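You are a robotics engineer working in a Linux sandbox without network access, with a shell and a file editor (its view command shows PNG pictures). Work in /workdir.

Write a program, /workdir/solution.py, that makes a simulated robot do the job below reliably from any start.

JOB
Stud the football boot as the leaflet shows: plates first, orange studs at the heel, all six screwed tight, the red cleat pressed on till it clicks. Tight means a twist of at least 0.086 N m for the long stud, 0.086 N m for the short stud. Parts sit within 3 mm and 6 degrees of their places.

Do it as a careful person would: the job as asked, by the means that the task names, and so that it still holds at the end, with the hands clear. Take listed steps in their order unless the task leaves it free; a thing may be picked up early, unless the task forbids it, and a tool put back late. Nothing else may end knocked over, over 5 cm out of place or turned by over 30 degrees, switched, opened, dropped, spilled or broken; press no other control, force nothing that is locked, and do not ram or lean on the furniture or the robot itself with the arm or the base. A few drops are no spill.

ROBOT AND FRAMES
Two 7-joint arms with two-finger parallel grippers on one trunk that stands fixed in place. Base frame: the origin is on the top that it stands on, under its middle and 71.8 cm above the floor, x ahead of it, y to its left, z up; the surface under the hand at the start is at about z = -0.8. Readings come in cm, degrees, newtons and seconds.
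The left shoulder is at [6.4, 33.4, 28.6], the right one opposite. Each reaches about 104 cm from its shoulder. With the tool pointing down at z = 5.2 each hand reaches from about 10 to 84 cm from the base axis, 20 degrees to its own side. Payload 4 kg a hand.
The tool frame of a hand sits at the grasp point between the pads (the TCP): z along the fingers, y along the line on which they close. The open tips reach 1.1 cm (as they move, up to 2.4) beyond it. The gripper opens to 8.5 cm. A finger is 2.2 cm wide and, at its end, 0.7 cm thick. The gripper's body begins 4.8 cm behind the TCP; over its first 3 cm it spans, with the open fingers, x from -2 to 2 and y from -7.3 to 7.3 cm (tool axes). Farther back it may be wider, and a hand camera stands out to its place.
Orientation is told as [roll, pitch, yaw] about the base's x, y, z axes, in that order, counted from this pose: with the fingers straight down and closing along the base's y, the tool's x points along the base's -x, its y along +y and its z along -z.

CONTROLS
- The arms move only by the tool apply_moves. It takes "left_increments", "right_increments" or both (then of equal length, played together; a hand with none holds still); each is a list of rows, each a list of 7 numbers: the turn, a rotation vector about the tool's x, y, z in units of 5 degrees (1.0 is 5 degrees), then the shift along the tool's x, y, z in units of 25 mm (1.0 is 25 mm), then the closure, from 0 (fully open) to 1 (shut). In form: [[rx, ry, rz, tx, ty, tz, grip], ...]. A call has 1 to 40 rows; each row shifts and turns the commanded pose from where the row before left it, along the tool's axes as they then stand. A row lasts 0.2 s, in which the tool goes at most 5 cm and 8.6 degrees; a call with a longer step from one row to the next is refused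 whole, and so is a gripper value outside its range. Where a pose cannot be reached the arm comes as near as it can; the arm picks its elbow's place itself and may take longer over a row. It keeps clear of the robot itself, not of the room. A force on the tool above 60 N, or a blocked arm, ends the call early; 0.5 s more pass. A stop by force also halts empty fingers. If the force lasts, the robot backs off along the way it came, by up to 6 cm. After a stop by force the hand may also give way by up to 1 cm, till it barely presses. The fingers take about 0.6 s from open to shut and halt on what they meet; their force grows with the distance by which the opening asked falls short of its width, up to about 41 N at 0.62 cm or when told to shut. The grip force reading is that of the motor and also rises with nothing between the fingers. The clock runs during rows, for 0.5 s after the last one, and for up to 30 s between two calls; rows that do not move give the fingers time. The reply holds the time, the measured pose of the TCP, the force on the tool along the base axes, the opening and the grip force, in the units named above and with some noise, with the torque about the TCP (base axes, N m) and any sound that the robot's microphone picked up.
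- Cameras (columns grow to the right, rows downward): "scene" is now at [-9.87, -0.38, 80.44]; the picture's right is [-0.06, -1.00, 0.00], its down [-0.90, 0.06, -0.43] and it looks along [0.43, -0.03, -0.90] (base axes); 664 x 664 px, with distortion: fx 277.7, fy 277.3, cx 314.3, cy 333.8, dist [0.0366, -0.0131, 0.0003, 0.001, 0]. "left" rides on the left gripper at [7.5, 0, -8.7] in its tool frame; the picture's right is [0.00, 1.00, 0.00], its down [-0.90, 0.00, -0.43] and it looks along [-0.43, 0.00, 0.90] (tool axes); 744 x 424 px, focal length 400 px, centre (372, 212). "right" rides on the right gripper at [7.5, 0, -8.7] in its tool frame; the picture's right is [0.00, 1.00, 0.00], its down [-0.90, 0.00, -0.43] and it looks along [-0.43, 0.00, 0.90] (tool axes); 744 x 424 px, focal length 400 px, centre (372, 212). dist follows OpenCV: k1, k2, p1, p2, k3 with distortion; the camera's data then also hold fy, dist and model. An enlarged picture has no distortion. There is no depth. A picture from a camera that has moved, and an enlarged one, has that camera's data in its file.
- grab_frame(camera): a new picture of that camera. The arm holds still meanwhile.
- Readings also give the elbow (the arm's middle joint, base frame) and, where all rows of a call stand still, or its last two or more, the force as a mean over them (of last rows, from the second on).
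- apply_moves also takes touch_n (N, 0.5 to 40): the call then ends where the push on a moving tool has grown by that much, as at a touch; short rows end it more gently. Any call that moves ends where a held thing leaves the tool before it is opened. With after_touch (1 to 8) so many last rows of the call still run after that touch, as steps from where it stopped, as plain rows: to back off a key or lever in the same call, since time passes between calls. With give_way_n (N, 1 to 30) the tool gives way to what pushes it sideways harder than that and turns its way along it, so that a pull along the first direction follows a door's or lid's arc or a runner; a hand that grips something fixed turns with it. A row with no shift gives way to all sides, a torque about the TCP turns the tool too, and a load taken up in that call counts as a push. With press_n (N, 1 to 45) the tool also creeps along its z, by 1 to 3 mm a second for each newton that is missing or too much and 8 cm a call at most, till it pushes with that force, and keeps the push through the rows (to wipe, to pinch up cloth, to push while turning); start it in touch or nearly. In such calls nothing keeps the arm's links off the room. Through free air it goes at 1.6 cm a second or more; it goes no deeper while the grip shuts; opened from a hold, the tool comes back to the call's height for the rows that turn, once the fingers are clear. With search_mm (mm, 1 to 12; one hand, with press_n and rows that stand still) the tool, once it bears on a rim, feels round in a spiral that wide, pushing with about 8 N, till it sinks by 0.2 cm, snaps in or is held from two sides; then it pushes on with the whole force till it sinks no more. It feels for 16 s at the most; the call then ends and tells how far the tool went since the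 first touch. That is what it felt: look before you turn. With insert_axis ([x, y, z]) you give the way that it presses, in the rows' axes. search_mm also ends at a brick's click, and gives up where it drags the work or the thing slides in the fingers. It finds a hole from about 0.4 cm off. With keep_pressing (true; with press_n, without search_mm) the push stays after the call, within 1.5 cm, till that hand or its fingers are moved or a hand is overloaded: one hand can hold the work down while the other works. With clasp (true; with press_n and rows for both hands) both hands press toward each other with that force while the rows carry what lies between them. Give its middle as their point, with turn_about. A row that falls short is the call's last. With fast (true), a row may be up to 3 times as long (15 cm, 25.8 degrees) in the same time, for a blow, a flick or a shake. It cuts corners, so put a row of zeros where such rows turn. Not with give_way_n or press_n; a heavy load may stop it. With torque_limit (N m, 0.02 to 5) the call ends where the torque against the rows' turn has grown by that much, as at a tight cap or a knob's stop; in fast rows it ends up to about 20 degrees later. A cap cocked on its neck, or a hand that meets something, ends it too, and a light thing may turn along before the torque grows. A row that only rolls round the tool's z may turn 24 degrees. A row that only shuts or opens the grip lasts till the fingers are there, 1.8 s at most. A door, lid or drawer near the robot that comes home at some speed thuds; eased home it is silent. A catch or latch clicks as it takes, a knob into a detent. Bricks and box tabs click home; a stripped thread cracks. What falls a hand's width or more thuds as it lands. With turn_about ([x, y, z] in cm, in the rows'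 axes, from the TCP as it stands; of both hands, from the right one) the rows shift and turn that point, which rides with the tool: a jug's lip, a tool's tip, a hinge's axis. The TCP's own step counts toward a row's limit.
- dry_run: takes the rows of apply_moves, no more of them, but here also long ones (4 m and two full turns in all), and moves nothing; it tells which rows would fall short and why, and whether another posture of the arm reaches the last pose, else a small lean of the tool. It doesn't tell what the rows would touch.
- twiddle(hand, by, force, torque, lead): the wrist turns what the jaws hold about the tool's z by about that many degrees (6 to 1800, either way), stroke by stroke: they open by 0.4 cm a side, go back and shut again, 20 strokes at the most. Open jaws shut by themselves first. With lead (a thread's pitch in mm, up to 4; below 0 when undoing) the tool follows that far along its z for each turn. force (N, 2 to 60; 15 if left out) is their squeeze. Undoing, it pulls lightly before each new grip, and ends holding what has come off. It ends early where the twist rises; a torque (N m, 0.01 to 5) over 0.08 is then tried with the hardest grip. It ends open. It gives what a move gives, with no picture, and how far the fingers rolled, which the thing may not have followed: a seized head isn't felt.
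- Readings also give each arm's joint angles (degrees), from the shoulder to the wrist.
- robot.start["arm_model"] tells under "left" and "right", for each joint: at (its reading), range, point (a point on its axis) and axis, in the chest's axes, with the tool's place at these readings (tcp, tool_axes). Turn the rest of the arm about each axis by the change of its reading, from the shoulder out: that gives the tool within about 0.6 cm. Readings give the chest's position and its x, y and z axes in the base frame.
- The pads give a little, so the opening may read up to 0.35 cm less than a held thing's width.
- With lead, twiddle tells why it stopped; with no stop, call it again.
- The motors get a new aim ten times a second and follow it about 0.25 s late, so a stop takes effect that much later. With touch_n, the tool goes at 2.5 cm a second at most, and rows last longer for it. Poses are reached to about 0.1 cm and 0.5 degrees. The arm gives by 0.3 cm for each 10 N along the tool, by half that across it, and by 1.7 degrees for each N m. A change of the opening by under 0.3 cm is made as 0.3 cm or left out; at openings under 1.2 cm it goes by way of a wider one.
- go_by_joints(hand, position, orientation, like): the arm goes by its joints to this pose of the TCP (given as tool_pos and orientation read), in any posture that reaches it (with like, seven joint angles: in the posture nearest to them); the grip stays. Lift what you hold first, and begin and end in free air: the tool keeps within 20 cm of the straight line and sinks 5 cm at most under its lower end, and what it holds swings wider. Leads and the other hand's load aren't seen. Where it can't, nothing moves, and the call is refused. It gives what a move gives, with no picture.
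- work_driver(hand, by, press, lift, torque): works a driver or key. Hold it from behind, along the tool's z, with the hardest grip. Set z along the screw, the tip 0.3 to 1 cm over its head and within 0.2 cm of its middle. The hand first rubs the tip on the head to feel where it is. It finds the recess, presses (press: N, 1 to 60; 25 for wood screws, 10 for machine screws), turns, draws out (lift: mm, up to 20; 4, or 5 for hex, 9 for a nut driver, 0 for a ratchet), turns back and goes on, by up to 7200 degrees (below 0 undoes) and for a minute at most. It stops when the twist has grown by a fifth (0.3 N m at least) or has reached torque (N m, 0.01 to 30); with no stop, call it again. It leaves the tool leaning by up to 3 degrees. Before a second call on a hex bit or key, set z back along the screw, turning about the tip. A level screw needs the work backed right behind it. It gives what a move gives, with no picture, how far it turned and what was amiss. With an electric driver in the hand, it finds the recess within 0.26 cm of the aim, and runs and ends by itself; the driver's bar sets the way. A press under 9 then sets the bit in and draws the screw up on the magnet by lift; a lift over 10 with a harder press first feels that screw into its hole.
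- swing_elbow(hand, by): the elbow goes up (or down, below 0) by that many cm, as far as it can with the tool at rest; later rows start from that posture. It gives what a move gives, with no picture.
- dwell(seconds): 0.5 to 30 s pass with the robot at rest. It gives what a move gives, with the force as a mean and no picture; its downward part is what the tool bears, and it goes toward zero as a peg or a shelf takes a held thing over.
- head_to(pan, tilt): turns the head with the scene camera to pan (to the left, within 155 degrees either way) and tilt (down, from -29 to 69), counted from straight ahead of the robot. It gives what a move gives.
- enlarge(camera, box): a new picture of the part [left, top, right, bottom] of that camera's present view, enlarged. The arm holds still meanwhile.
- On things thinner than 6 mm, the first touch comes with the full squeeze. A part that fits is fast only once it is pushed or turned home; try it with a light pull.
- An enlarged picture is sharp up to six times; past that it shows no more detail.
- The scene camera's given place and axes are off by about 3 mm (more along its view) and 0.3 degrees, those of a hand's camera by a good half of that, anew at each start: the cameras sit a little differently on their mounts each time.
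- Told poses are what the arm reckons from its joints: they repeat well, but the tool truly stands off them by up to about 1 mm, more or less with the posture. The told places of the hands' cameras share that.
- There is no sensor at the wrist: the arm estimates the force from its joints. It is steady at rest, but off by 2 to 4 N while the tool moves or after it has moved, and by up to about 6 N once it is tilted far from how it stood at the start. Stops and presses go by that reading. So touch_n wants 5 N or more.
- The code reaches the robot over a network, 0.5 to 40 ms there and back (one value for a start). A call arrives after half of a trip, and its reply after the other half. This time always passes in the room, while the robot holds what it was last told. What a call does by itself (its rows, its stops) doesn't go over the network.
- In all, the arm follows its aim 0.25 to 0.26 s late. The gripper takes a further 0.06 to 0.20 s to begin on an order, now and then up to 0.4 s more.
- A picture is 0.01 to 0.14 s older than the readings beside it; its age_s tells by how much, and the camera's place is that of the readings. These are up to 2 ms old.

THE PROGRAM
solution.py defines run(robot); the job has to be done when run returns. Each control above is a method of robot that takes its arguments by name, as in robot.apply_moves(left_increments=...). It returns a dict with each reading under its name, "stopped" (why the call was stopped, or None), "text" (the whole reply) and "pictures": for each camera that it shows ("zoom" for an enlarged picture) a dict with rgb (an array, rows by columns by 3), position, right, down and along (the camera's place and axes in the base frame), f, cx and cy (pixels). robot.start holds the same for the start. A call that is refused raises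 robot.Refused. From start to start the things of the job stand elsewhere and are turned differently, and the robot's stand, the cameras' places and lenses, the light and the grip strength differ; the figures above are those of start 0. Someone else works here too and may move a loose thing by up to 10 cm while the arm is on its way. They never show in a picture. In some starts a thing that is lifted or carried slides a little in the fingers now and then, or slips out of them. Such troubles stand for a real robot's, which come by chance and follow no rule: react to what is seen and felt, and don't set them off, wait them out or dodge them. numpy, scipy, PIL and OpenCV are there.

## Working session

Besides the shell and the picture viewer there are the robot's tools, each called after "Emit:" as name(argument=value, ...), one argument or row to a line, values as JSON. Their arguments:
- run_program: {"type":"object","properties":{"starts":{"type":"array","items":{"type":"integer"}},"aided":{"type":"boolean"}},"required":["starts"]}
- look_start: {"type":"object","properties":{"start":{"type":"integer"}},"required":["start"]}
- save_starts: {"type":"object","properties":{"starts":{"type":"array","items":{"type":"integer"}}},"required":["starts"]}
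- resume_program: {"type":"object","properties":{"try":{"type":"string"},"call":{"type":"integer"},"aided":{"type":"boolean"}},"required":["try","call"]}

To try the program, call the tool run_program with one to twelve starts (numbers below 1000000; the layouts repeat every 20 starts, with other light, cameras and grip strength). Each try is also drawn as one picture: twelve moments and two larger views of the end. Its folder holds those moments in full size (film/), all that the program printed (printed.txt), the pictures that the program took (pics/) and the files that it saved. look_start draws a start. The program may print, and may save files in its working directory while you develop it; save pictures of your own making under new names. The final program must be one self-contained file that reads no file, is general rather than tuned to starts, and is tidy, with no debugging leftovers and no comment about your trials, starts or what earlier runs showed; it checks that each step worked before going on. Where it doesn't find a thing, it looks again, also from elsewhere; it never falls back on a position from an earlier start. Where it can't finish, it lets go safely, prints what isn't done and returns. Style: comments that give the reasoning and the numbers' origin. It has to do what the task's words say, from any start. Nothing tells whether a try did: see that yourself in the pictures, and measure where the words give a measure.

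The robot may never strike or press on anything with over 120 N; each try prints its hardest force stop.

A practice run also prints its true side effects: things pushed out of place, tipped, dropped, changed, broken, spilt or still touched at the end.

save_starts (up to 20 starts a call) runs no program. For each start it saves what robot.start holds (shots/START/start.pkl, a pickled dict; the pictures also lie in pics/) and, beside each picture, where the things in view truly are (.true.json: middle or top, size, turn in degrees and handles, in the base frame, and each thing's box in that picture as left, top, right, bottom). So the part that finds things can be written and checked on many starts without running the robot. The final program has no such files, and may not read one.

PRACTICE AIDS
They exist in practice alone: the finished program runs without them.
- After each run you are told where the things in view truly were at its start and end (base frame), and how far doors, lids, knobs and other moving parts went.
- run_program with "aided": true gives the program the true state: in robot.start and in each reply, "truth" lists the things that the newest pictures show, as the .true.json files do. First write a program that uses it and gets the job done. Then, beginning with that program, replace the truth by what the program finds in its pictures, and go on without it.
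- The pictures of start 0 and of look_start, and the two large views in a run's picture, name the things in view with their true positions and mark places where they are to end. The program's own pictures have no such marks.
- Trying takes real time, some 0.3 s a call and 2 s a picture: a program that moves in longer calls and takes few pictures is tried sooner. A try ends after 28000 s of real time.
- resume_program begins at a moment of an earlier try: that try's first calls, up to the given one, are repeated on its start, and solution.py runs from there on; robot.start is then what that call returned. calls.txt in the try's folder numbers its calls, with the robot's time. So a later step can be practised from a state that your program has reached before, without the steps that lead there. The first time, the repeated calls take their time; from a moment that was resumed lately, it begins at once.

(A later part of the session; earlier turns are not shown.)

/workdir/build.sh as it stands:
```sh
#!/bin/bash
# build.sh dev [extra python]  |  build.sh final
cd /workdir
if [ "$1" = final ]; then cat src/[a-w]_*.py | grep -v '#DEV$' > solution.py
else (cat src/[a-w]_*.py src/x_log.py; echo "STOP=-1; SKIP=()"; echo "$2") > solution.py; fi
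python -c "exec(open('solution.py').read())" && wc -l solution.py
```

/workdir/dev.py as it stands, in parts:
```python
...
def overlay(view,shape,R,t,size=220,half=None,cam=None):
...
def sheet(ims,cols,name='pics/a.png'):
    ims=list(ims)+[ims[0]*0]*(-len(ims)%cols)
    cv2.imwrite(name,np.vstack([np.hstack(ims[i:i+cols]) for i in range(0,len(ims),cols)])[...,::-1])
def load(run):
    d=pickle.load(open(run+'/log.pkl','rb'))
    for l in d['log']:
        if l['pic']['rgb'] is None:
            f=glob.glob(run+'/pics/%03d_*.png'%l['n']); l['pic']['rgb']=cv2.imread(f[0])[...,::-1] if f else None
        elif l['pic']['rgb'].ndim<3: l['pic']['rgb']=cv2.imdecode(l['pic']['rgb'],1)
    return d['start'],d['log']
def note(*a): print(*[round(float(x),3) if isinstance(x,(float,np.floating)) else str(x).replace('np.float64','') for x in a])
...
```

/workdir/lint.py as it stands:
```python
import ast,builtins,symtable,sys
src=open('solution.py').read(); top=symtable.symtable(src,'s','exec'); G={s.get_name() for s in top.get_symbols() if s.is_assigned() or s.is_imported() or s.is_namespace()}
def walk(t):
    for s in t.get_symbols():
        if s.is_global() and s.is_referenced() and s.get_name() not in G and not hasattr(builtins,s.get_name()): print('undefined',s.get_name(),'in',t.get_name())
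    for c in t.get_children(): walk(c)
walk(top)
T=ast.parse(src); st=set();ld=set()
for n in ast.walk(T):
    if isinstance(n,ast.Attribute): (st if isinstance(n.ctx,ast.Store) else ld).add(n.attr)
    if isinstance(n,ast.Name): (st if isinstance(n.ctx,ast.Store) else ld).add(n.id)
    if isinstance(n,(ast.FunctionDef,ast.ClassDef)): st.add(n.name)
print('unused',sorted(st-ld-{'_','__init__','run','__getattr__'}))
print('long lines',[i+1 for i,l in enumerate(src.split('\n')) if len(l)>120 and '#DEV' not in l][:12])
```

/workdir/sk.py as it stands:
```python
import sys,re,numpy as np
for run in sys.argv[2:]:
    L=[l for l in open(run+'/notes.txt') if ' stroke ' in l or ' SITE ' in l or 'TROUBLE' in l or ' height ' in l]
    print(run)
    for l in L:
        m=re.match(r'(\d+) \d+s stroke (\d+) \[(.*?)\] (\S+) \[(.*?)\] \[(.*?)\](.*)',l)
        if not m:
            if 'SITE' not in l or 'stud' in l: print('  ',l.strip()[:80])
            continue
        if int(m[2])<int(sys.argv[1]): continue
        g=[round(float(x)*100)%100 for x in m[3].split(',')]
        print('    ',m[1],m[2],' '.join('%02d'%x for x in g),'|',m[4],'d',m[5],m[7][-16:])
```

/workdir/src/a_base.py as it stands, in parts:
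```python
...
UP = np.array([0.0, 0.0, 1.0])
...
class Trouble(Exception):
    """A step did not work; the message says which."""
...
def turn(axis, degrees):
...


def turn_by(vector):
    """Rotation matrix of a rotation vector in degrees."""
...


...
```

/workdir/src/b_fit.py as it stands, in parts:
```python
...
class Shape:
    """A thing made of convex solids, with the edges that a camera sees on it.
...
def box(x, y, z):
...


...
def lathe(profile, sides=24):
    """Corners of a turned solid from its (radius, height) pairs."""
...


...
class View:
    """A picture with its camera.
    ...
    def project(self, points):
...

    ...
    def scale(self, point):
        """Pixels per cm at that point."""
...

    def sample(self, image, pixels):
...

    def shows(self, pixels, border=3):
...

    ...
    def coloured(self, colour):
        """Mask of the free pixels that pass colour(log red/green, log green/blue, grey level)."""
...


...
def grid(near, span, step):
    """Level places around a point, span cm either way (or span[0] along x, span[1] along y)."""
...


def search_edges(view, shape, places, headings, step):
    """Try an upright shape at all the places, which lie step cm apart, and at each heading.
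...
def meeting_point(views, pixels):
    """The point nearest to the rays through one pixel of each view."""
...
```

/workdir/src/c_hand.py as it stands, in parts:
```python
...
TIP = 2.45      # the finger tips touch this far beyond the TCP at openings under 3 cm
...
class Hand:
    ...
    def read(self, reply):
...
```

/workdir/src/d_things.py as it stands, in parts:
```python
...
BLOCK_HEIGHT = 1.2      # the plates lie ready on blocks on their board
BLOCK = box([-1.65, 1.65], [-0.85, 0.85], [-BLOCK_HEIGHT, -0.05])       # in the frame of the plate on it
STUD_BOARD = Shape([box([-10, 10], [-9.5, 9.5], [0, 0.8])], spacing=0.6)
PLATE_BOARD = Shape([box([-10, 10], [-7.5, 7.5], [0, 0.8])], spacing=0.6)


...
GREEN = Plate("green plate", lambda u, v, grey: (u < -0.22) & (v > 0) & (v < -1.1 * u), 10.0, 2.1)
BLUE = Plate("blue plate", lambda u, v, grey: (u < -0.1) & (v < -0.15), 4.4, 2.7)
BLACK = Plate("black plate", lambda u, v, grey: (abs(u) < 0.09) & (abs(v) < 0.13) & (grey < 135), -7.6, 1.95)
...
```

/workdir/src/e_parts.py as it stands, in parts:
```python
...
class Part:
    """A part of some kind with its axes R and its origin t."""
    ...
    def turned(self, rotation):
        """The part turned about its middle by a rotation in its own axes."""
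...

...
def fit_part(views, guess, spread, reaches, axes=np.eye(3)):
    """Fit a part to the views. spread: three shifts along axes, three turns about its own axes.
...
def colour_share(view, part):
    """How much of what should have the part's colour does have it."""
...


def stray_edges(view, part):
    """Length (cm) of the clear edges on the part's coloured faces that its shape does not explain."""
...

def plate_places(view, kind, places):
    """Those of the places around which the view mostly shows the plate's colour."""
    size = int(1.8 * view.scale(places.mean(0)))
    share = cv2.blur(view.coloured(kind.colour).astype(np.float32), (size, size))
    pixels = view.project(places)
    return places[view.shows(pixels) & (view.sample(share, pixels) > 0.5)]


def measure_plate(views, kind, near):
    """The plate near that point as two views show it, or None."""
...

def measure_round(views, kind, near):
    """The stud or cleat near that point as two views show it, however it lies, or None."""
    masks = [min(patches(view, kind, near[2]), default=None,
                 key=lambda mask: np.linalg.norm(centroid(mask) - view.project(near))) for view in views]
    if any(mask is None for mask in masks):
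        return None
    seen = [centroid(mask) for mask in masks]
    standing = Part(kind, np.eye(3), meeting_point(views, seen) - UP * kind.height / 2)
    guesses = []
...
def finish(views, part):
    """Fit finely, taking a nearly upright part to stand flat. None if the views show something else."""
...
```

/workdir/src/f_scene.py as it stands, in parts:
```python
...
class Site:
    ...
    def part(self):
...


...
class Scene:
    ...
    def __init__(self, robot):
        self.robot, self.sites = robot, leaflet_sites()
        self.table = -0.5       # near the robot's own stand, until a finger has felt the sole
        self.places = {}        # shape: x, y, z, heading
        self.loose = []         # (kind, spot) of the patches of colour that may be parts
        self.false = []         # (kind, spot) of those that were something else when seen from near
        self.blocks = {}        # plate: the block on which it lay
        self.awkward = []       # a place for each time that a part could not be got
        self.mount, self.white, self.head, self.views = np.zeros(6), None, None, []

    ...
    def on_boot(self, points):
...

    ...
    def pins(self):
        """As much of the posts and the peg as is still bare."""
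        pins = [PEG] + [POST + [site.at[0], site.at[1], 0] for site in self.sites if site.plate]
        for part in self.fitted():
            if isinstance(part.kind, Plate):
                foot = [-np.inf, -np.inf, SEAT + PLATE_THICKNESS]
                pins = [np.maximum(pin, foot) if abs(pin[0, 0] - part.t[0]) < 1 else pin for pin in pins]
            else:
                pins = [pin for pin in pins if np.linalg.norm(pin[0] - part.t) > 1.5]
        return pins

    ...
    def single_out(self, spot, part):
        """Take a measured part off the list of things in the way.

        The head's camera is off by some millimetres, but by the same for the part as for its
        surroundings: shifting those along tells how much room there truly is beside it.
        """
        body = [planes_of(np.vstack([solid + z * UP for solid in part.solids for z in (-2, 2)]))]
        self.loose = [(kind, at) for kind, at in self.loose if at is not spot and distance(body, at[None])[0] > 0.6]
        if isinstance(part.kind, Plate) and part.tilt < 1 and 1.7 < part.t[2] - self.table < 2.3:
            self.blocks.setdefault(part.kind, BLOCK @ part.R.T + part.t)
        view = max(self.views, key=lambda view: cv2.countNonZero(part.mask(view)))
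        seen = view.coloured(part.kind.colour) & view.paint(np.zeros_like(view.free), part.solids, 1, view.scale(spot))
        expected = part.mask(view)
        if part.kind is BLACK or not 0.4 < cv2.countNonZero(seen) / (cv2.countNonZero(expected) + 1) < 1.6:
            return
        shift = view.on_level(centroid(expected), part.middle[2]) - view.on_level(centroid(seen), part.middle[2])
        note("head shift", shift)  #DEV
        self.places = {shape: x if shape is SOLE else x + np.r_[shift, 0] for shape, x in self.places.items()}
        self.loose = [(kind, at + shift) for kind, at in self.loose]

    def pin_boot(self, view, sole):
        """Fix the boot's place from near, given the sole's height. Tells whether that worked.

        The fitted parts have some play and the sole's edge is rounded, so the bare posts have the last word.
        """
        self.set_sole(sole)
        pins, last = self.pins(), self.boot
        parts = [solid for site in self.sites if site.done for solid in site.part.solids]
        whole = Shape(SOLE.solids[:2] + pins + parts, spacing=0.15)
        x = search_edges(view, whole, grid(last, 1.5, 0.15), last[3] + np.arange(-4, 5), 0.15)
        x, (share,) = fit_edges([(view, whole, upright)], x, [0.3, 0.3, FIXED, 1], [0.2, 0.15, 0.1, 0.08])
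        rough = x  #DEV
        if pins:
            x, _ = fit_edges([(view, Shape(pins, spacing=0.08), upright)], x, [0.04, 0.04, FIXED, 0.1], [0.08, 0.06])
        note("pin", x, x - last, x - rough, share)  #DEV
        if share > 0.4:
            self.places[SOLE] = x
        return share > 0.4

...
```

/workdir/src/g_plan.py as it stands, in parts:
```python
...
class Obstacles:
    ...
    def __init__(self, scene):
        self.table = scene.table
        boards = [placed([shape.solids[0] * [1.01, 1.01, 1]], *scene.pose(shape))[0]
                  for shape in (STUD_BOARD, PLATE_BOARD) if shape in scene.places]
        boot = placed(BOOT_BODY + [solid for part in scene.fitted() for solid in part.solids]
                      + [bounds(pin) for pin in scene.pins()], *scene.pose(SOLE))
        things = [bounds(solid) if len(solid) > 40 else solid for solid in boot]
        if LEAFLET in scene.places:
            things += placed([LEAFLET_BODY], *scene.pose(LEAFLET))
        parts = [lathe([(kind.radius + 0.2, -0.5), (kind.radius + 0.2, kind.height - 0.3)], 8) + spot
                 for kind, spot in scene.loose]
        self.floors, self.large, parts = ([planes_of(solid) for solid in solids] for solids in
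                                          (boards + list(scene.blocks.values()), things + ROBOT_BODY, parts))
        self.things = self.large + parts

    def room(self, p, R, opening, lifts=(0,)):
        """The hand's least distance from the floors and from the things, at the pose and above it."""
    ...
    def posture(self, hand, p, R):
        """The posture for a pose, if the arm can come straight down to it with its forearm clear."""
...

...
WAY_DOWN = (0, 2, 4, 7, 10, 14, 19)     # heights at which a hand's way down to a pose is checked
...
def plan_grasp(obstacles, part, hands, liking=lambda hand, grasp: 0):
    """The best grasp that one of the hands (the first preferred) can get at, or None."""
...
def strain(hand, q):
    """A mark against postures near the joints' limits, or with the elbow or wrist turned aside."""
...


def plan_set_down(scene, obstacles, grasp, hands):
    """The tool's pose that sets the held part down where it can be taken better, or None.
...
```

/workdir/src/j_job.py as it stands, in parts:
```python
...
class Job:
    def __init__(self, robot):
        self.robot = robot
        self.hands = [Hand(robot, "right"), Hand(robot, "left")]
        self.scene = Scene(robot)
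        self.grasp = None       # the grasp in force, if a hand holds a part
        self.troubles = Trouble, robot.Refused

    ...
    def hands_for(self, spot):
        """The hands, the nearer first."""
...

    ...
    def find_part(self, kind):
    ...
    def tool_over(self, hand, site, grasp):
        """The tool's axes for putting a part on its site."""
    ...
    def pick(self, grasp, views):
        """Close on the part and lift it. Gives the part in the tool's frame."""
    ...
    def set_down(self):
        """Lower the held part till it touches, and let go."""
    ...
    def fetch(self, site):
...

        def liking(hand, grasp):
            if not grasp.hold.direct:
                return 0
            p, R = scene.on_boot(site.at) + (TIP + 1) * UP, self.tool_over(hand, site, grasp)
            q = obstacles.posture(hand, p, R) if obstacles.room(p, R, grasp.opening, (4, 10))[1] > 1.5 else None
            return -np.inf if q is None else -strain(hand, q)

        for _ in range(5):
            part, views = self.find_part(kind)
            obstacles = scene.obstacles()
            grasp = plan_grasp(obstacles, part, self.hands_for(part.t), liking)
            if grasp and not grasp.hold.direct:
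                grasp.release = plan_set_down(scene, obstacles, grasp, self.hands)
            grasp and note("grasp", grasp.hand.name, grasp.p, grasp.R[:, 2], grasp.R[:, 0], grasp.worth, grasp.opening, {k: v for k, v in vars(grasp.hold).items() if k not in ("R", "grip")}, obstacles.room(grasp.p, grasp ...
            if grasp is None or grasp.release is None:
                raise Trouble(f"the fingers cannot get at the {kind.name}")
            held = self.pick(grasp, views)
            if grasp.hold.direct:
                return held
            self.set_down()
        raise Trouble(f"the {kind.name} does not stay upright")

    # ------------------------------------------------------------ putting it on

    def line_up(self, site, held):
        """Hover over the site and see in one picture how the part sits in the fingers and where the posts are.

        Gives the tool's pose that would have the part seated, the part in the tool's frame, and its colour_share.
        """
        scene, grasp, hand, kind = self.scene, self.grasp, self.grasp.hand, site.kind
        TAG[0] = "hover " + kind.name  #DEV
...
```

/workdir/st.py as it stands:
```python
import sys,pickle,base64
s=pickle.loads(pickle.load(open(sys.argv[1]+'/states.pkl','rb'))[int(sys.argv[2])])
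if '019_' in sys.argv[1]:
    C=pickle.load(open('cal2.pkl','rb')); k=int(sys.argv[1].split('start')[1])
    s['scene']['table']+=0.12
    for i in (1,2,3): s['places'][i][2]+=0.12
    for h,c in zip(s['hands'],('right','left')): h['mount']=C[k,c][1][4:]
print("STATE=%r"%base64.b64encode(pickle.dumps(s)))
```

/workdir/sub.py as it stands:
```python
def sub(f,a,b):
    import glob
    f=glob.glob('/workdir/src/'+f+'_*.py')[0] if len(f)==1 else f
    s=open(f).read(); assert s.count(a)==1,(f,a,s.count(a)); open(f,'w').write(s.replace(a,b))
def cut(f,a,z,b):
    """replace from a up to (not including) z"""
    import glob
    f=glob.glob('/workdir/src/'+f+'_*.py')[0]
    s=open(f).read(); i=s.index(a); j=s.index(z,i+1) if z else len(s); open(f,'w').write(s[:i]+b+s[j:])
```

```bash
cd /workdir && cat > e3.py <<'E'
from sub import *
sub('f','''        self.blocks = {}        # plate: the block on which it lay
''','''        self.plates = {}        # kind: the plate as last measured
        self.blocks = {}        # kind: the block on which that plate lay
''')
sub('f','''        if isinstance(part.kind, Plate) and part.tilt < 1 and 1.7 < part.t[2] - self.table < 2.3:
            self.blocks.setdefault(part.kind, BLOCK @ part.R.T + part.t)
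''','''        if isinstance(part.kind, Plate):
            self.plates[part.kind] = part
            if part.tilt < 1 and abs(part.t[2] - self.table - BOARD_HEIGHT - BLOCK_HEIGHT) < 0.3:
                self.blocks.setdefault(part.kind, BLOCK @ part.R.T + part.t)
''')
sub('f','''    def pin_boot(self''','''    def loose_solids(self, kind, spot):
        """The room that a loose part takes up. A plate that has not been measured may be turned any way."""
        if kind in self.plates and np.linalg.norm((self.plates[kind].middle - spot)[:2]) < 1.5:
            return self.plates[kind].solids
        return [lathe([(kind.radius + 0.2, -0.5), (kind.radius + 0.2, kind.height - 0.3)], 8) + spot]

    def pin_boot(self''')
sub('g','''        parts = [lathe([(kind.radius + 0.2, -0.5), (kind.radius + 0.2, kind.height - 0.3)], 8) + spot
                 for kind, spot in scene.loose]
''','''        parts = [solid for kind, spot in scene.loose for solid in scene.loose_solids(kind, spot)]
''')
sub('d','''STUD_BOARD = Shape([box([-10, 10], [-9.5, 9.5], [0, 0.8])], spacing=0.6)
PLATE_BOARD = Shape([box([-10, 10], [-7.5, 7.5], [0, 0.8])], spacing=0.6)
''','''BOARD_HEIGHT = 0.8
STUD_BOARD = Shape([box([-10, 10], [-9.5, 9.5], [0, BOARD_HEIGHT])], spacing=0.6)
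PLATE_BOARD = Shape([box([-10, 10], [-7.5, 7.5], [0, BOARD_HEIGHT])], spacing=0.6)
''')
E
python e3.py; cat > t31.py <<'E'
exec(open('dev.py').read())
st,L=load('runs/019_start0'); C=pickle.load(open('cal2.pkl','rb'))
S=pickle.loads(pickle.load(open('runs/019_start0/states.pkl','rb'))[488])
def V(n):
    d=[d for d in L if d['n']==n][0]; return View(d['pic'],C[0,d['cam']][1][4:],S['hands'][d['cam']=='left']['white'])
p=measure_plate([V(58),V(60)],GREEN,np.array([22.2,27.2,1.6]))
ims=[overlay(V(n),Shape([BLOCK]),p.R,p.t,size=330) for n in (58,60,85,87)]
sheet(ims,4)
E
python t31.py
```

```text
green plate [22.212 27.211  1.641] 0.0 0.859 0.879
```

View /workdir/pics/a.png

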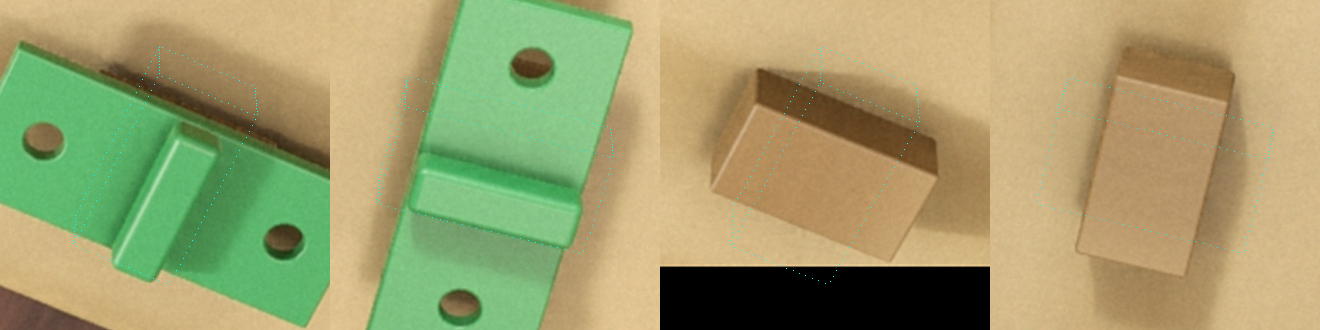

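```bash
cd /workdir && cat > e4.py <<'E'
from sub import *
sub('d','box([-1.65, 1.65], [-0.85, 0.85],','box([-0.85, 0.85], [-1.65, 1.65],')
cut('e','def plate_places','def measure_round','''def plate_places(view, kind, places, least=0.5):
    """Those of the places around which at least that share of the view has the plate's colour."""
    size = int(1.8 * view.scale(places.mean(0)))
    share = cv2.blur(view.coloured(kind.colour).astype(np.float32), (size, size))
    pixels = view.project(places)
    return places[view.shows(pixels) & (view.sample(share, pixels) > least)]


@functools.lru_cache(maxsize=None)
def plate_lies(kind):
    """The plate flat, leaning on something either way, on its edge and upside down: (axes, shape) of each."""
    lies = [turn_by(angles) for angles in ([0, 0, 0], [20, 0, 0], [0, 35, 0], [0, 90, 0], [165, 0, 0])]
    return [(R, Shape([(solid - kind.height / 2 * UP) @ R.T for solid in kind.shape.solids])) for R in lies]


def measure_plate(views, kind, near):
    """The plate near that point as two views show it, however it lies, or None."""
    places = [plate_places(view, kind, grid(near, 3.6, 0.2), 0.2) for view in views]
    if min(map(len, places)) == 0:
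        return None

    def fitted(lie):
        R, shape = lie
        found = [search_edges(view, shape, spots, range(-180, 180, 5), 0.2) for view, spots in zip(views, places)]
        middle = meeting_point(views, [view.project(x[:3]) for view, x in zip(views, found)])
        flat = Part(kind, np.eye(3), middle - kind.height / 2 * UP)
        return [fit_part(views, flat.turned(turn(UP, x[3]) @ R), [1, 1, 1, 12, 12, 12], [0.5, 0.4, 0.3, 0.2, 0.1, 0.07])
                for x in found]

    def worth(fit):
        part, share = fit
        return share + np.mean([colour_share(view, part) - 0.03 * stray_edges(view, part) for view in views])

    fits = [fit for lie in plate_lies(kind) for fit in fitted(lie)]
    note(sorted([(round(worth((p, s)), 2), round(p.tilt)) for p, s in fits])[::-1][:7])  #DEV
    return finish(views, max(fits, key=worth)[0])


''')
# failed grasps
sub('j','''        self.troubles = Trouble''','''        self.failed = []        # the grasps that did not work
        self.troubles = Trouble''')
cut('j','        def liking(hand','    # ------------------------------------------------------------ putting it on','''        def liking(hand, grasp):
            mark = 6 * sum(np.linalg.norm(other.p - grasp.p) < 1.5 and abs(other.R[:, 1] @ grasp.R[:, 1]) > 0.9
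                           for other in self.failed)
            if not grasp.hold.direct:
                return -mark
            p, R = scene.on_boot(site.at) + (TIP + 1) * UP, self.tool_over(hand, site, grasp)
            q = obstacles.posture(hand, p, R) if obstacles.room(p, R, grasp.opening, (4, 10))[1] > 1.5 else None
            return -np.inf if q is None else -mark - strain(hand, q)

        for _ in range(5):
            part, views = self.find_part(kind)
            obstacles = scene.obstacles()
            grasp = plan_grasp(obstacles, part, self.hands_for(part.t), liking)
            if grasp and not grasp.hold.direct:
                grasp.release = plan_set_down(scene, obstacles, grasp, self.hands)
            grasp and note("grasp", grasp.hand.name, grasp.p, grasp.R[:, 2], grasp.R[:, 0], grasp.worth, grasp.opening, {k: v for k, v in vars(grasp.hold).items() if k not in ("R", "grip")}, obstacles.room(grasp.p, grasp.R, grasp.opening, WAY_DOWN), grasp.release and (grasp.release[0], grasp.release[1][:, 2]))  #DEV
            try:
                if grasp is None or grasp.release is None:
                    raise Trouble(f"the fingers cannot get at the {kind.name}")
                held = self.pick(grasp, views)
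            except Trouble:
                scene.awkward.append(part.middle)
                self.failed += [grasp] if grasp else []
                raise
            if grasp.hold.direct:
                return held
            self.set_down()
        raise Trouble(f"the {kind.name} does not stay upright")

''')
E
python e4.py; cat > t32.py <<'E'
exec(open('dev.py').read())
C=pickle.load(open('cal2.pkl','rb'))
K={k.name:k for k in (GREEN,BLUE,BLACK)}
for k in (0,1,3,5,11,14,18,19):
    run='runs/019_start%d'%k
    st,L=load(run); SS=pickle.load(open(run+'/states.pkl','rb')); S=pickle.loads(SS[max(SS)])
    M=[d for d in L if d['tag'].startswith('measure') and 'plate' in d['tag']]
    for a,b in list(zip(M[::2],M[1::2]))[:5]:
        if (k,a['cam']) not in C: continue
        kind=K[a['tag'][8:]]; V=[View(d['pic'],C[k,d['cam']][1][4:],S['hands'][d['cam']=='left']['white']) for d in (a,b)]
        T=[t for t in a['truth'] if t['name'].startswith(kind.name[:4])]
        near=meeting_point(V,[np.array([372,212.])]*2)
        t0=time.time(); p=measure_plate(V,kind,near); print(k,round(time.time()-t0,1),T and p and p.middle-T[0]['centre'])
E
python t32.py | cut -c1-130
```

```text
[((1.69), 2), ((1.69), 2), ((1.68), 2), ((1.68), 2), ((1.36), 178), ((1.35), 178), ((1.14), 9)]
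green plate [22.211 27.211  1.641] 0.0 0.859 0.879
0 2.1 [ 0.011 -0.089 -0.059]
[((1.65), 2), ((1.65), 2), ((1.65), 2), ((1.65), 2), ((1.65), 2), ((1.65), 2), ((1.28), 178)]
green plate [25.856 22.692  0.402] 0.0 0.845 0.869
0 1.8 [ 0.056 -0.008 -0.098]
[((1.62), 2), ((1.62), 2), ((1.62), 2), ((1.62), 2), ((1.62), 2), ((1.29), 5), ((1.25), 178)]
green plate [25.885 22.677  0.4  ] 0.0 0.844 0.865
0 2.0 [-0.015 -0.023 -0.1  ]
[((1.63), 2), ((1.63), 2), ((1.63), 2), ((1.63), 2), ((1.63), 2), ((1.63), 2), ((1.25), 178)]
green plate [25.885 22.659  0.385] 0.0 0.848 0.87
0 2.0 [-0.015 -0.041 -0.115]
[((1.61), 2), ((1.6), 2), ((1.6), 2), ((1.6), 2), ((1.6), 2), ((1.6), 2), ((1.42), 178)]
blue plate [32.248 28.091  1.668] 0.0 0.84 0.923
0 2.3 [ 0.048 -0.009 -0.032]
[((1.68), 2), ((1.68), 2), ((1.67), 2), ((1.67), 2), ((1.62), 2), ((1.32), 178), ((1.12), 10)]
green plate [20.968 29.54   2.086] 0.0 0.865 0.877
1 2.0 [-0.132  0.04   0.086]
[((1.6), 2), ((1.59), 2), ((1.59), 2), ((1.58), 2), ((1.57), 1), ((1.54), 1), ((1.2), 178)]
blue plate [30.949 29.877  1.948] 0.0 0.77 0.937
1 2.1 [-0.151 -0.023 -0.052]
[((1.63), 2), ((1.63), 2), ((1.62), 2), ((1.62), 2), ((1.61), 2), ((1.37), 178), ((1.37), 178)]
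black plate [26.222 21.748  2.089] 0.0 0.818 0.85
1 2.2 [-0.078  0.048  0.089]
[((1.65), 1), ((1.65), 1), ((1.64), 1), ((1.64), 1), ((1.64), 1), ((1.46), 2), ((1.25), 179)]
green plate [18.151 30.602  1.967] 0.0 0.811 0.897
3 2.0 [-0.049 -0.098 -0.033]
[((1.64), 1), ((1.62), 2), ((1.62), 1), ((1.62), 1), ((1.62), 1), ((1.62), 0), ((1.25), 179)]
blue plate [28.153 30.912  1.979] 0.0 0.833 0.931
3 2.2 [-0.047 -0.088 -0.021]
[((1.63), 1), ((1.62), 1), ((1.62), 1), ((1.62), 1), ((1.62), 1), ((1.62), 1), ((1.45), 178)]
black plate [23.347 22.797  1.914] 0.0 0.823 0.851
3 2.2 [-0.053 -0.103 -0.086]
[((1.7), 1), ((1.7), 1), ((1.7), 0), ((1.69), 1), ((1.69), 1), ((1.41), 3), ((1.23), 180)]
green plate [29.392 31.444  2.087] 0.0 0.873 0.896
5 2.1 [ 0.092 -0.056 -0.013]
[((1.61), 1), ((1.61), 1), ((1.6), 2), ((1.6), 1), ((1.6), 1), ((1.59), 1), ((1.21), 180)]
blue plate [39.341 30.742  2.085] 0.0 0.771 0.934
5 2.4 [ 0.041  0.042 -0.015]
[((1.61), 2), ((1.61), 2), ((1.59), 2), ((1.59), 2), ((1.59), 2), ((1.27), 10), ((1.26), 178)]
black plate [33.798 23.089  2.043] 0.0 0.76 0.855
5 2.5 [ 0.098 -0.011 -0.057]
[((1.54), 1), ((1.53), 1), ((1.53), 1), ((1.52), 1), ((1.52), 1), ((1.51), 1), ((1.09), 180)]
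green plate [24.611 34.63   2.497] 0.0 0.675 0.888
11 2.2 [ 0.011  0.03  -0.003]
[((1.56), 2), ((1.54), 1), ((1.54), 1), ((1.54), 1), ((1.54), 1), ((1.47), 2), ((1.2), 180)]
blue plate [34.609 34.393  2.575] 0.0 0.766 0.925
11 2.2 [ 0.009 -0.007  0.075]
[((1.66), 2), ((1.66), 2), ((1.66), 2), ((1.66), 2), ((1.65), 2), ((1.38), 178), ((1.38), 178)]
black plate [29.407 26.54   2.526] 0.0 0.78 0.859
11 2.1 [0.007 0.04  0.026]
[((1.55), 1), ((1.55), 1), ((1.54), 2), ((1.54), 2), ((1.24), 7), ((1.14), 8), ((1.11), 179)]
green plate [27.811 31.561  2.392] 0.0 0.819 0.889
14 2.2 [ 0.011 -0.039  0.092]
[((1.58), 2), ((1.58), 2), ((1.57), 2), ((1.57), 2), ((1.45), 2), ((1.28), 4), ((1.2), 178)]
blue plate [37.794 32.001  2.374] 0.0 0.818 0.929
14 2.3 [-0.006  0.001  0.074]
[((1.66), 3), ((1.65), 2), ((1.65), 2), ((1.64), 2), ((1.58), 2), ((1.39), 177), ((1.39), 177)]
black plate [33.149 23.795  2.323] 0.0 0.805 0.852
14 2.2 [-0.051 -0.005  0.023]
[((1.68), 1), ((1.67), 1), ((1.67), 1), ((1.67), 1), ((1.67), 1), ((1.67), 1), ((1.27), 180)]
green plate [24.693 33.729  2.091] 0.0 0.825 0.891
18 2.1 [-0.007  0.029 -0.009]
[((1.55), 2), ((1.55), 2), ((1.55), 2), ((1.55), 2), ((1.54), 2), ((1.46), 1), ((1.19), 178)]
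blue plate [34.672 33.384  2.082] 0.0 0.728 0.921
18 2.2 [-0.028 -0.016 -0.018]
[((1.65), 2), ((1.65), 2), ((1.64), 2), ((1.64), 2), ((1.64), 2), ((1.64), 2), ((1.46), 178)]
black plate [29.376 25.572  1.968] 0.0 0.773 0.866
18 2.4 [-0.024 -0.028 -0.132]
[((1.68), 1), ((1.67), 1), ((1.67), 1), ((1.67), 1), ((1.66), 1), ((1.34), 6), ((1.21), 180)]
green plate [24.631 33.447  2.304] 0.0 0.8 0.9
19 2.0 [-0.069  0.047 -0.096]
[((1.57), 2), ((1.56), 2), ((1.56), 1), ((1.56), 1), ((1.56), 1), ((1.49), 1), ((1.22), 179)]
blue plate [34.634 32.82   2.397] 0.0 0.797 0.926
19 2.0 [ 0.034  0.02  -0.003]
[((1.64), 2), ((1.64), 2), ((1.64), 2), ((1.64), 2), ((1.32), 178), ((1.31), 178), ((1.23), 7)]
black plate [29.119 25.154  2.343] 0.0 0.808 0.784
19 2.0 [ 0.019  0.054 -0.057]
```

```bash
cd /workdir && ./build.sh dev "$(python st.py runs/019_start3 216); SKIP=(5,7,9)" && python lint.py; nproc
```

```text
2067 solution.py
unused []
long lines [779, 2007, 2010, 2013, 2024, 2028, 2030, 2040, 2067]
2
```

Emit:
resume_program(
  try="019_start3",
  call=216,
  aided=true,
)

```text
start 3: the program ran to its end; ended at 1263 s after 525 calls; force stops 0; side effects: none; picture: runs/027_start3/film.png
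truly, at the start (base frame, cm): football boot middle [20.4, 4.6, 7.5], turned -92.0 degrees; black stud plate middle [23.4, 22.9, 2.0], turned -88.0 degrees; blue stud plate middle [28.2, 31.0, 2.0], turned -88.0 degrees; green stud plate middle [18.2, 30.7, 2.0], turned -88.0 degrees; long stud middle [21.6, -30.5, 1.2], turned 52.0 degrees; long stud middle [30.6, -14.9, 1.2], turned -88.0 degrees; short stud middle [23.2, -25.3, 1.0], turned 136.0 degrees; short stud middle [30.3, -30.2, 1.0], turned -159.0 degrees; short stud middle [21.5, -14.7, 1.0], turned -14.0 degrees; short stud middle [26.1, -20.2, 1.0], turned -146.0 degrees; centre cleat middle [33.8, -20.5, 1.0], turned -77.0 degrees; football boot leaflet middle [47.4, -18.1, 12.7], turned -90.0 degrees; right insole middle [57.0, 18.6, 0.0], turned 8.0 degrees; left insole middle [56.5, 19.5, -0.4], turned 10.0 degrees; insole ball middle [66.0, 20.1, 0.0], turned to -0.0 degrees (shut -50.0, open 65.0); insole ball middle [65.5, 20.9, -0.4], turned to -0.0 degrees (shut -50.0, open 65.0)
truly, at the end (base frame, cm): football boot middle [19.9, 3.6, 7.5], turned -92.0 degrees; black stud plate middle [20.3, 12.4, 14.9], turned -92.0 degrees; blue stud plate middle [19.8, 0.4, 14.9], turned -93.0 degrees; green stud plate middle [19.6, -5.1, 14.9], turned -93.0 degrees; long stud middle [21.6, -30.5, 1.2], turned 52.0 degrees; long stud middle [18.3, 12.5, 15.8], turned -137.0 degrees; short stud middle [17.4, -5.1, 15.5], turned 96.0 degrees; short stud middle [30.3, -30.2, 1.0], turned -159.0 degrees; short stud middle [21.5, -14.7, 1.0], turned -14.0 degrees; short stud middle [17.1, 0.6, 15.5], turned 162.0 degrees; centre cleat middle [19.9, 4.8, 15.2], turned 131.0 degrees; lamp head middle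 [61.9, 47.0, 33.8], turned to 0.1 degrees (shut 0.0, open 30.0); lamp switch middle [67.0, 49.3, 41.1], turned to 60.0 degrees (shut 0.0, open 60.0); nail brush middle [34.8, 60.4, 1.1], turned -88.0 degrees; sponge middle [25.8, 59.5, 1.0]; wash bowl middle [51.8, 54.4, 3.9], turned -88.0 degrees
truly, parts that move: insole ball turns from -50 (shut) to 65 (open) degrees: -0 at the start, -0 to -0 on the way, -0 at the end; insole ball turns from -50 (shut) to 65 (open) degrees: -0 at the start, -0 to -0 on the way, -0 at the end; lamp head turns from 0 (shut) to 30 (open) degrees: 0.1 at the start, 0.1 to 0.1 on the way, 0.1 at the end; lamp switch turns from 0 (shut) to 60 (open) degrees: 60 at the start, 60 to 60 on the way, 60 at the end; right desk drawer slides from 0 (shut) to 260 (open) mm: 0 at the start, 0 to 0 on the way, 0 at the end
clock 1262.5 real 1375 cpu 17
```

```bash
cd /workdir && grep -v "find \|loose\|stroke\|STATE\| pin \|head shift\|grasp\|((" runs/027_start3/notes.txt | cut -c1-150; python sk.py 0 runs/027_start3 | cut -c1-150
```

```text
0 0s SITE first long stud on the black plate
228 393s long stud [ 30.61 -14.95 1.04] 0.0 0.9 0.8
232 401s near [ 30.61 -14.94 1.08] [-0. 0. 0.04] 0.78 0.84
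239 411s closed [-0.03 0.03 0.06] 1.73
243 418s in hand [-0.01 -0.01 0. ] [18.61 13.54 19.28] 0.74 1.73 long [18.6, 13.5, 19.4] y-121.0 t0
248 423s settled [0.02 0.03 0.92]
249 426s touch [0.01 0.01 0.42] long [18.7, 13.5, 16.3] y-119.0 t0
251 428s straight 0.74 0.81
251 428s down [ 0.01 -0. 0.42] long [18.7, 13.4, 16.3] y-118.0 t0
257 434s is on [-0. -0. -0.] 0.84 0.68 long [18.7, 13.4, 16.3] y-118.0 t0
333 585s TEXT ['right hand out of reach, approached as far as the arm can: row 1']
336 595s is on [ 0.02 0.01 -0. ] 0.83 0.55 long [18.7, 13.5, 15.8] y-137.0 t0
337 595s TEXT ['right hand out of reach, approached as far as the arm can: row 1']
343 609s height 0.03
344 610s SITE first short stud on the blue plate
350 618s TEXT ['right hand out of reach, approached as far as the arm can: row 1']
355 628s short stud [ 26.17 -20.18 0.84] 0.0 0.87 0.92
359 637s near [ 26.17 -20.17 0.87] [-0. 0.01 0.03] 0.84 0.92
367 648s closed [ 0. -0.01 0.04] 1.8
371 654s in hand [-0.02 0.04 0. ] [17.62 1.64 18.98] 0.87 1.8 short [17.6, 1.6, 19.1] y179.0 t0
376 660s settled [-0.05 0. 0.94]
378 664s touch [-0.04 -0.02 0.43] short [17.5, 1.6, 16.0] y178.0 t0
380 666s straight 0.87 0.79
380 666s down [-0.04 -0.01 0.43] short [17.5, 1.6, 16.0] y178.0 t0
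386 673s is on [0. 0. 0.] 0.9 0.66 short [17.5, 1.6, 16.0] y178.0 t0
490 876s is on [-0.01 0.01 0. ] 0.92 0.54 short [17.5, 1.5, 15.5] y161.0 t0
496 888s height 0.02
497 889s SITE first short stud on the green plate
507 904s short stud [ 23.23 -25.32 0.8 ] 0.0 0.91 0.89
511 914s near [ 23.23 -25.31 0.84] [0.01 0.01 0.05] 0.63 0.86
519 924s closed [-0.02 0.05 0.09] 1.73
523 930s in hand [-0.03 0.01 0.01] [17.69 -4.11 18.98] 0.96 1.73 short [17.7, -4.1, 19.1] y104.0 t0
528 935s settled [0. 0.01 0.96]
530 940s touch [0.07 0.02 0.43] short [17.8, -4.1, 16.0] y118.0 t0
532 942s straight 0.96 0.92
532 942s down [ 0.09 -0.01 0.43] short [17.8, -4.1, 16.0] y117.0 t0
538 948s is on [-0.03 0.03 -0. ] 0.92 0.7 short [17.8, -4.1, 16.0] y117.0 t0
732 1242s is on [-0.03 0.01 -0. ] 0.87 0.56 short [17.4, -5.1, 15.5] y96.0 t0
738 1254s height 0.02
runs/027_start3
   0 0s SITE first long stud on the black plate
     264 270 75 73 | 17.8 d -0.05 0.02 -0.09  16.2] y-32.0 t0
     269 540 73 68 | 18.1 d -0.07 0.07 -0.03 , 16.2] y53.0 t0
     274 810 68 68 | 23.7 d -0.06 0.04 -0.04  16.1] y142.0 t0
     279 1080 63 63 | 23.6 d -0.03 -0. -0.08 16.0] y-128.0 t0
     284 1350 68 68 | 23.5 d -0.07 0.06 -0.04  16.0] y-38.0 t0
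     289 1620 63 68 | 23.3 d -0.05 0.07 -0.02 , 15.9] y52.0 t0
     294 1890 63 63 | 24.0 d -0.02 0.03 0.   15.9] y142.0 t0
     322 2160 63 63 63 63 63 63 63 63 63 63 63 63 63 63 63 63 63 63 63 63 63 63 63 63 68 | 23.9 d -0.06 0.07 0.03 15.8] y-125.0 t0
     328 2182 68 73 75 | 25.7 d -0.11 0.07 0.07 15.8] y-137.0 t0
   343 609s height 0.03
   344 610s SITE first short stud on the blue plate
     393 270 73 68 | 18.9 d  0. -0.06 -0.08  16.0] y-86.0 t0
     398 540 68 63 | 19.2 d  0. -0.04 -0.06 6, 15.9] y4.0 t0
     403 810 63 63 | 23.6 d -0.01 -0. -0.05 , 15.8] y94.0 t0
     409 945 73 68 | 22.8 d -0.01 -0. -0.03  15.8] y-46.0 t0
     414 1080 68 68 | 23.3 d -0.03 -0.02 -0.03  15.8] y179.0 t0
     419 1215 68 68 | 23.3 d -0. -0. 0. , 15.8] y44.0 t0
     424 1350 68 68 | 23.2 d -0.02 -0.02 -0.05  15.7] y-92.0 t0
     429 1485 63 63 | 23.6 d  0.01 -0.05 -0.03  15.7] y133.0 t0
     434 1620 63 63 | 23.7 d -0.03 0.01 -0.02 , 15.7] y-2.0 t0
     439 1755 63 63 | 30.7 d -0. -0.04 -0.01 15.6] y-137.0 t0
     444 1890 63 63 | 24.0 d -0.02 -0.02 0.03 , 15.6] y88.0 t0
     460 2025 68 68 68 63 63 63 63 63 63 63 63 63 63 | 23.7 d  0.02 -0.04 -0.01  15.6] y-47.0 t0
     476 2160 68 68 68 68 68 68 68 68 68 68 68 68 68 | 23.9 d -0.02 -0.05 0.01  15.5] y179.0 t0
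     483 2194 68 68 73 80 | 34.9 d -0.01 -0.01 -0.   15.5] y161.0 t0
   496 888s height 0.02
   497 889s SITE first short stud on the green plate
     545 270 80 80 | 22.8 d -0.07 0.1 0.01 16.0] y-153.0 t0
     550 540 80 80 | 23.3 d -0.08 0.08 0.   15.9] y-61.0 t0
     555 810 80 75 | 23.0 d -0.07 0.06 -0.03 , 15.8] y30.0 t0
     561 859 75 75 | 23.3 d -0.02 0.01 -0.01  15.8] y-18.0 t0
     566 907 80 80 | 23.4 d -0.02 0.01 -0.01  15.8] y-66.0 t0
     571 956 80 80 | 23.4 d -0.03 0.01 -0.02 15.8] y-115.0 t0
     576 1004 80 80 | 23.7 d -0.04 0.03 0.01 15.8] y-164.0 t0
     581 1053 80 80 | 24.3 d -0.01 0.03 -0.01  15.8] y147.0 t0
     586 1101 75 75 | 23.5 d -0.05 0.01 -0.01 , 15.8] y97.0 t0
     591 1150 73 73 | 22.9 d -0.01 -0. -0.  , 15.8] y47.0 t0
     596 1198 68 68 | 24.0 d -0.04 0.02 -0.02 , 15.8] y-3.0 t0
     601 1247 68 68 | 22.9 d -0.03 -0.01 0.02  15.7] y-51.0 t0
     606 1295 73 68 | 28.7 d  0.01 -0.01 -0.02  15.7] y-97.0 t0
     611 1344 73 68 | 23.8 d  0. -0.02 0.02 15.7] y-142.0 t0
     616 1392 73 73 | 30.0 d -0.01 -0.01 0.01  15.7] y171.0 t0
     621 1441 75 73 | 28.0 d -0.02 -0.01 0.01  15.7] y123.0 t0
     626 1490 75 75 | 28.2 d -0.01 -0.01 0.  , 15.7] y74.0 t0
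     631 1538 75 75 | 27.8 d  0.01 -0.05 0.  , 15.7] y26.0 t0
     636 1587 80 80 | 27.3 d -0.04 -0. -0.01  15.7] y-23.0 t0
     641 1635 80 80 | 27.7 d  0.04 -0.04 0.03  15.7] y-71.0 t0
     646 1684 80 80 | 24.8 d -0.04 -0.02 0.01 15.7] y-120.0 t0
     651 1732 75 75 | 24.0 d  0.02 -0.03 -0.03 15.6] y-169.0 t0
     656 1781 75 75 | 23.6 d  0. -0.03 -0.01  15.6] y142.0 t0
     661 1829 73 73 | 23.6 d -0.02 -0.01 -0.01 , 15.6] y92.0 t0
     666 1878 68 68 | 23.7 d -0.01 -0.03 -0.05 , 15.6] y43.0 t0
     671 1926 68 68 | 23.9 d -0.04 -0.03 0.01 , 15.6] y-5.0 t0
     676 1975 73 68 | 24.2 d -0.01 -0.03 0.02  15.6] y-52.0 t0
     684 2024 73 73 73 73 68 | 28.9 d  0.03 -0.05 0.02  15.6] y-97.0 t0
     692 2072 73 73 73 73 73 | 24.0 d  0. -0.03 -0.01 15.6] y-144.0 t0
     700 2121 75 73 73 73 73 | 28.8 d -0.01 -0.04 -0.02  15.6] y169.0 t0
     708 2169 75 75 75 75 68 | 23.0 d -0.04 -0.11 -0.02  15.5] y129.0 t0
     714 2193 68 68 68 | 24.5 d -0.04 -0.34 -0.02  15.5] y113.0 t0
     720 2218 80 80 73 | 32.3 d  0.06 -0.39 -0.04  15.5] y103.0 t0
     725 2230 75 80 | 29.0 d -0.07 -0.3 -0.02 , 15.5] y96.0 t0
   738 1254s height 0.02
```

```bash
cd /workdir && ./build.sh dev "" && cp -r src old/src_028
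```

```text
2067 solution.py
```

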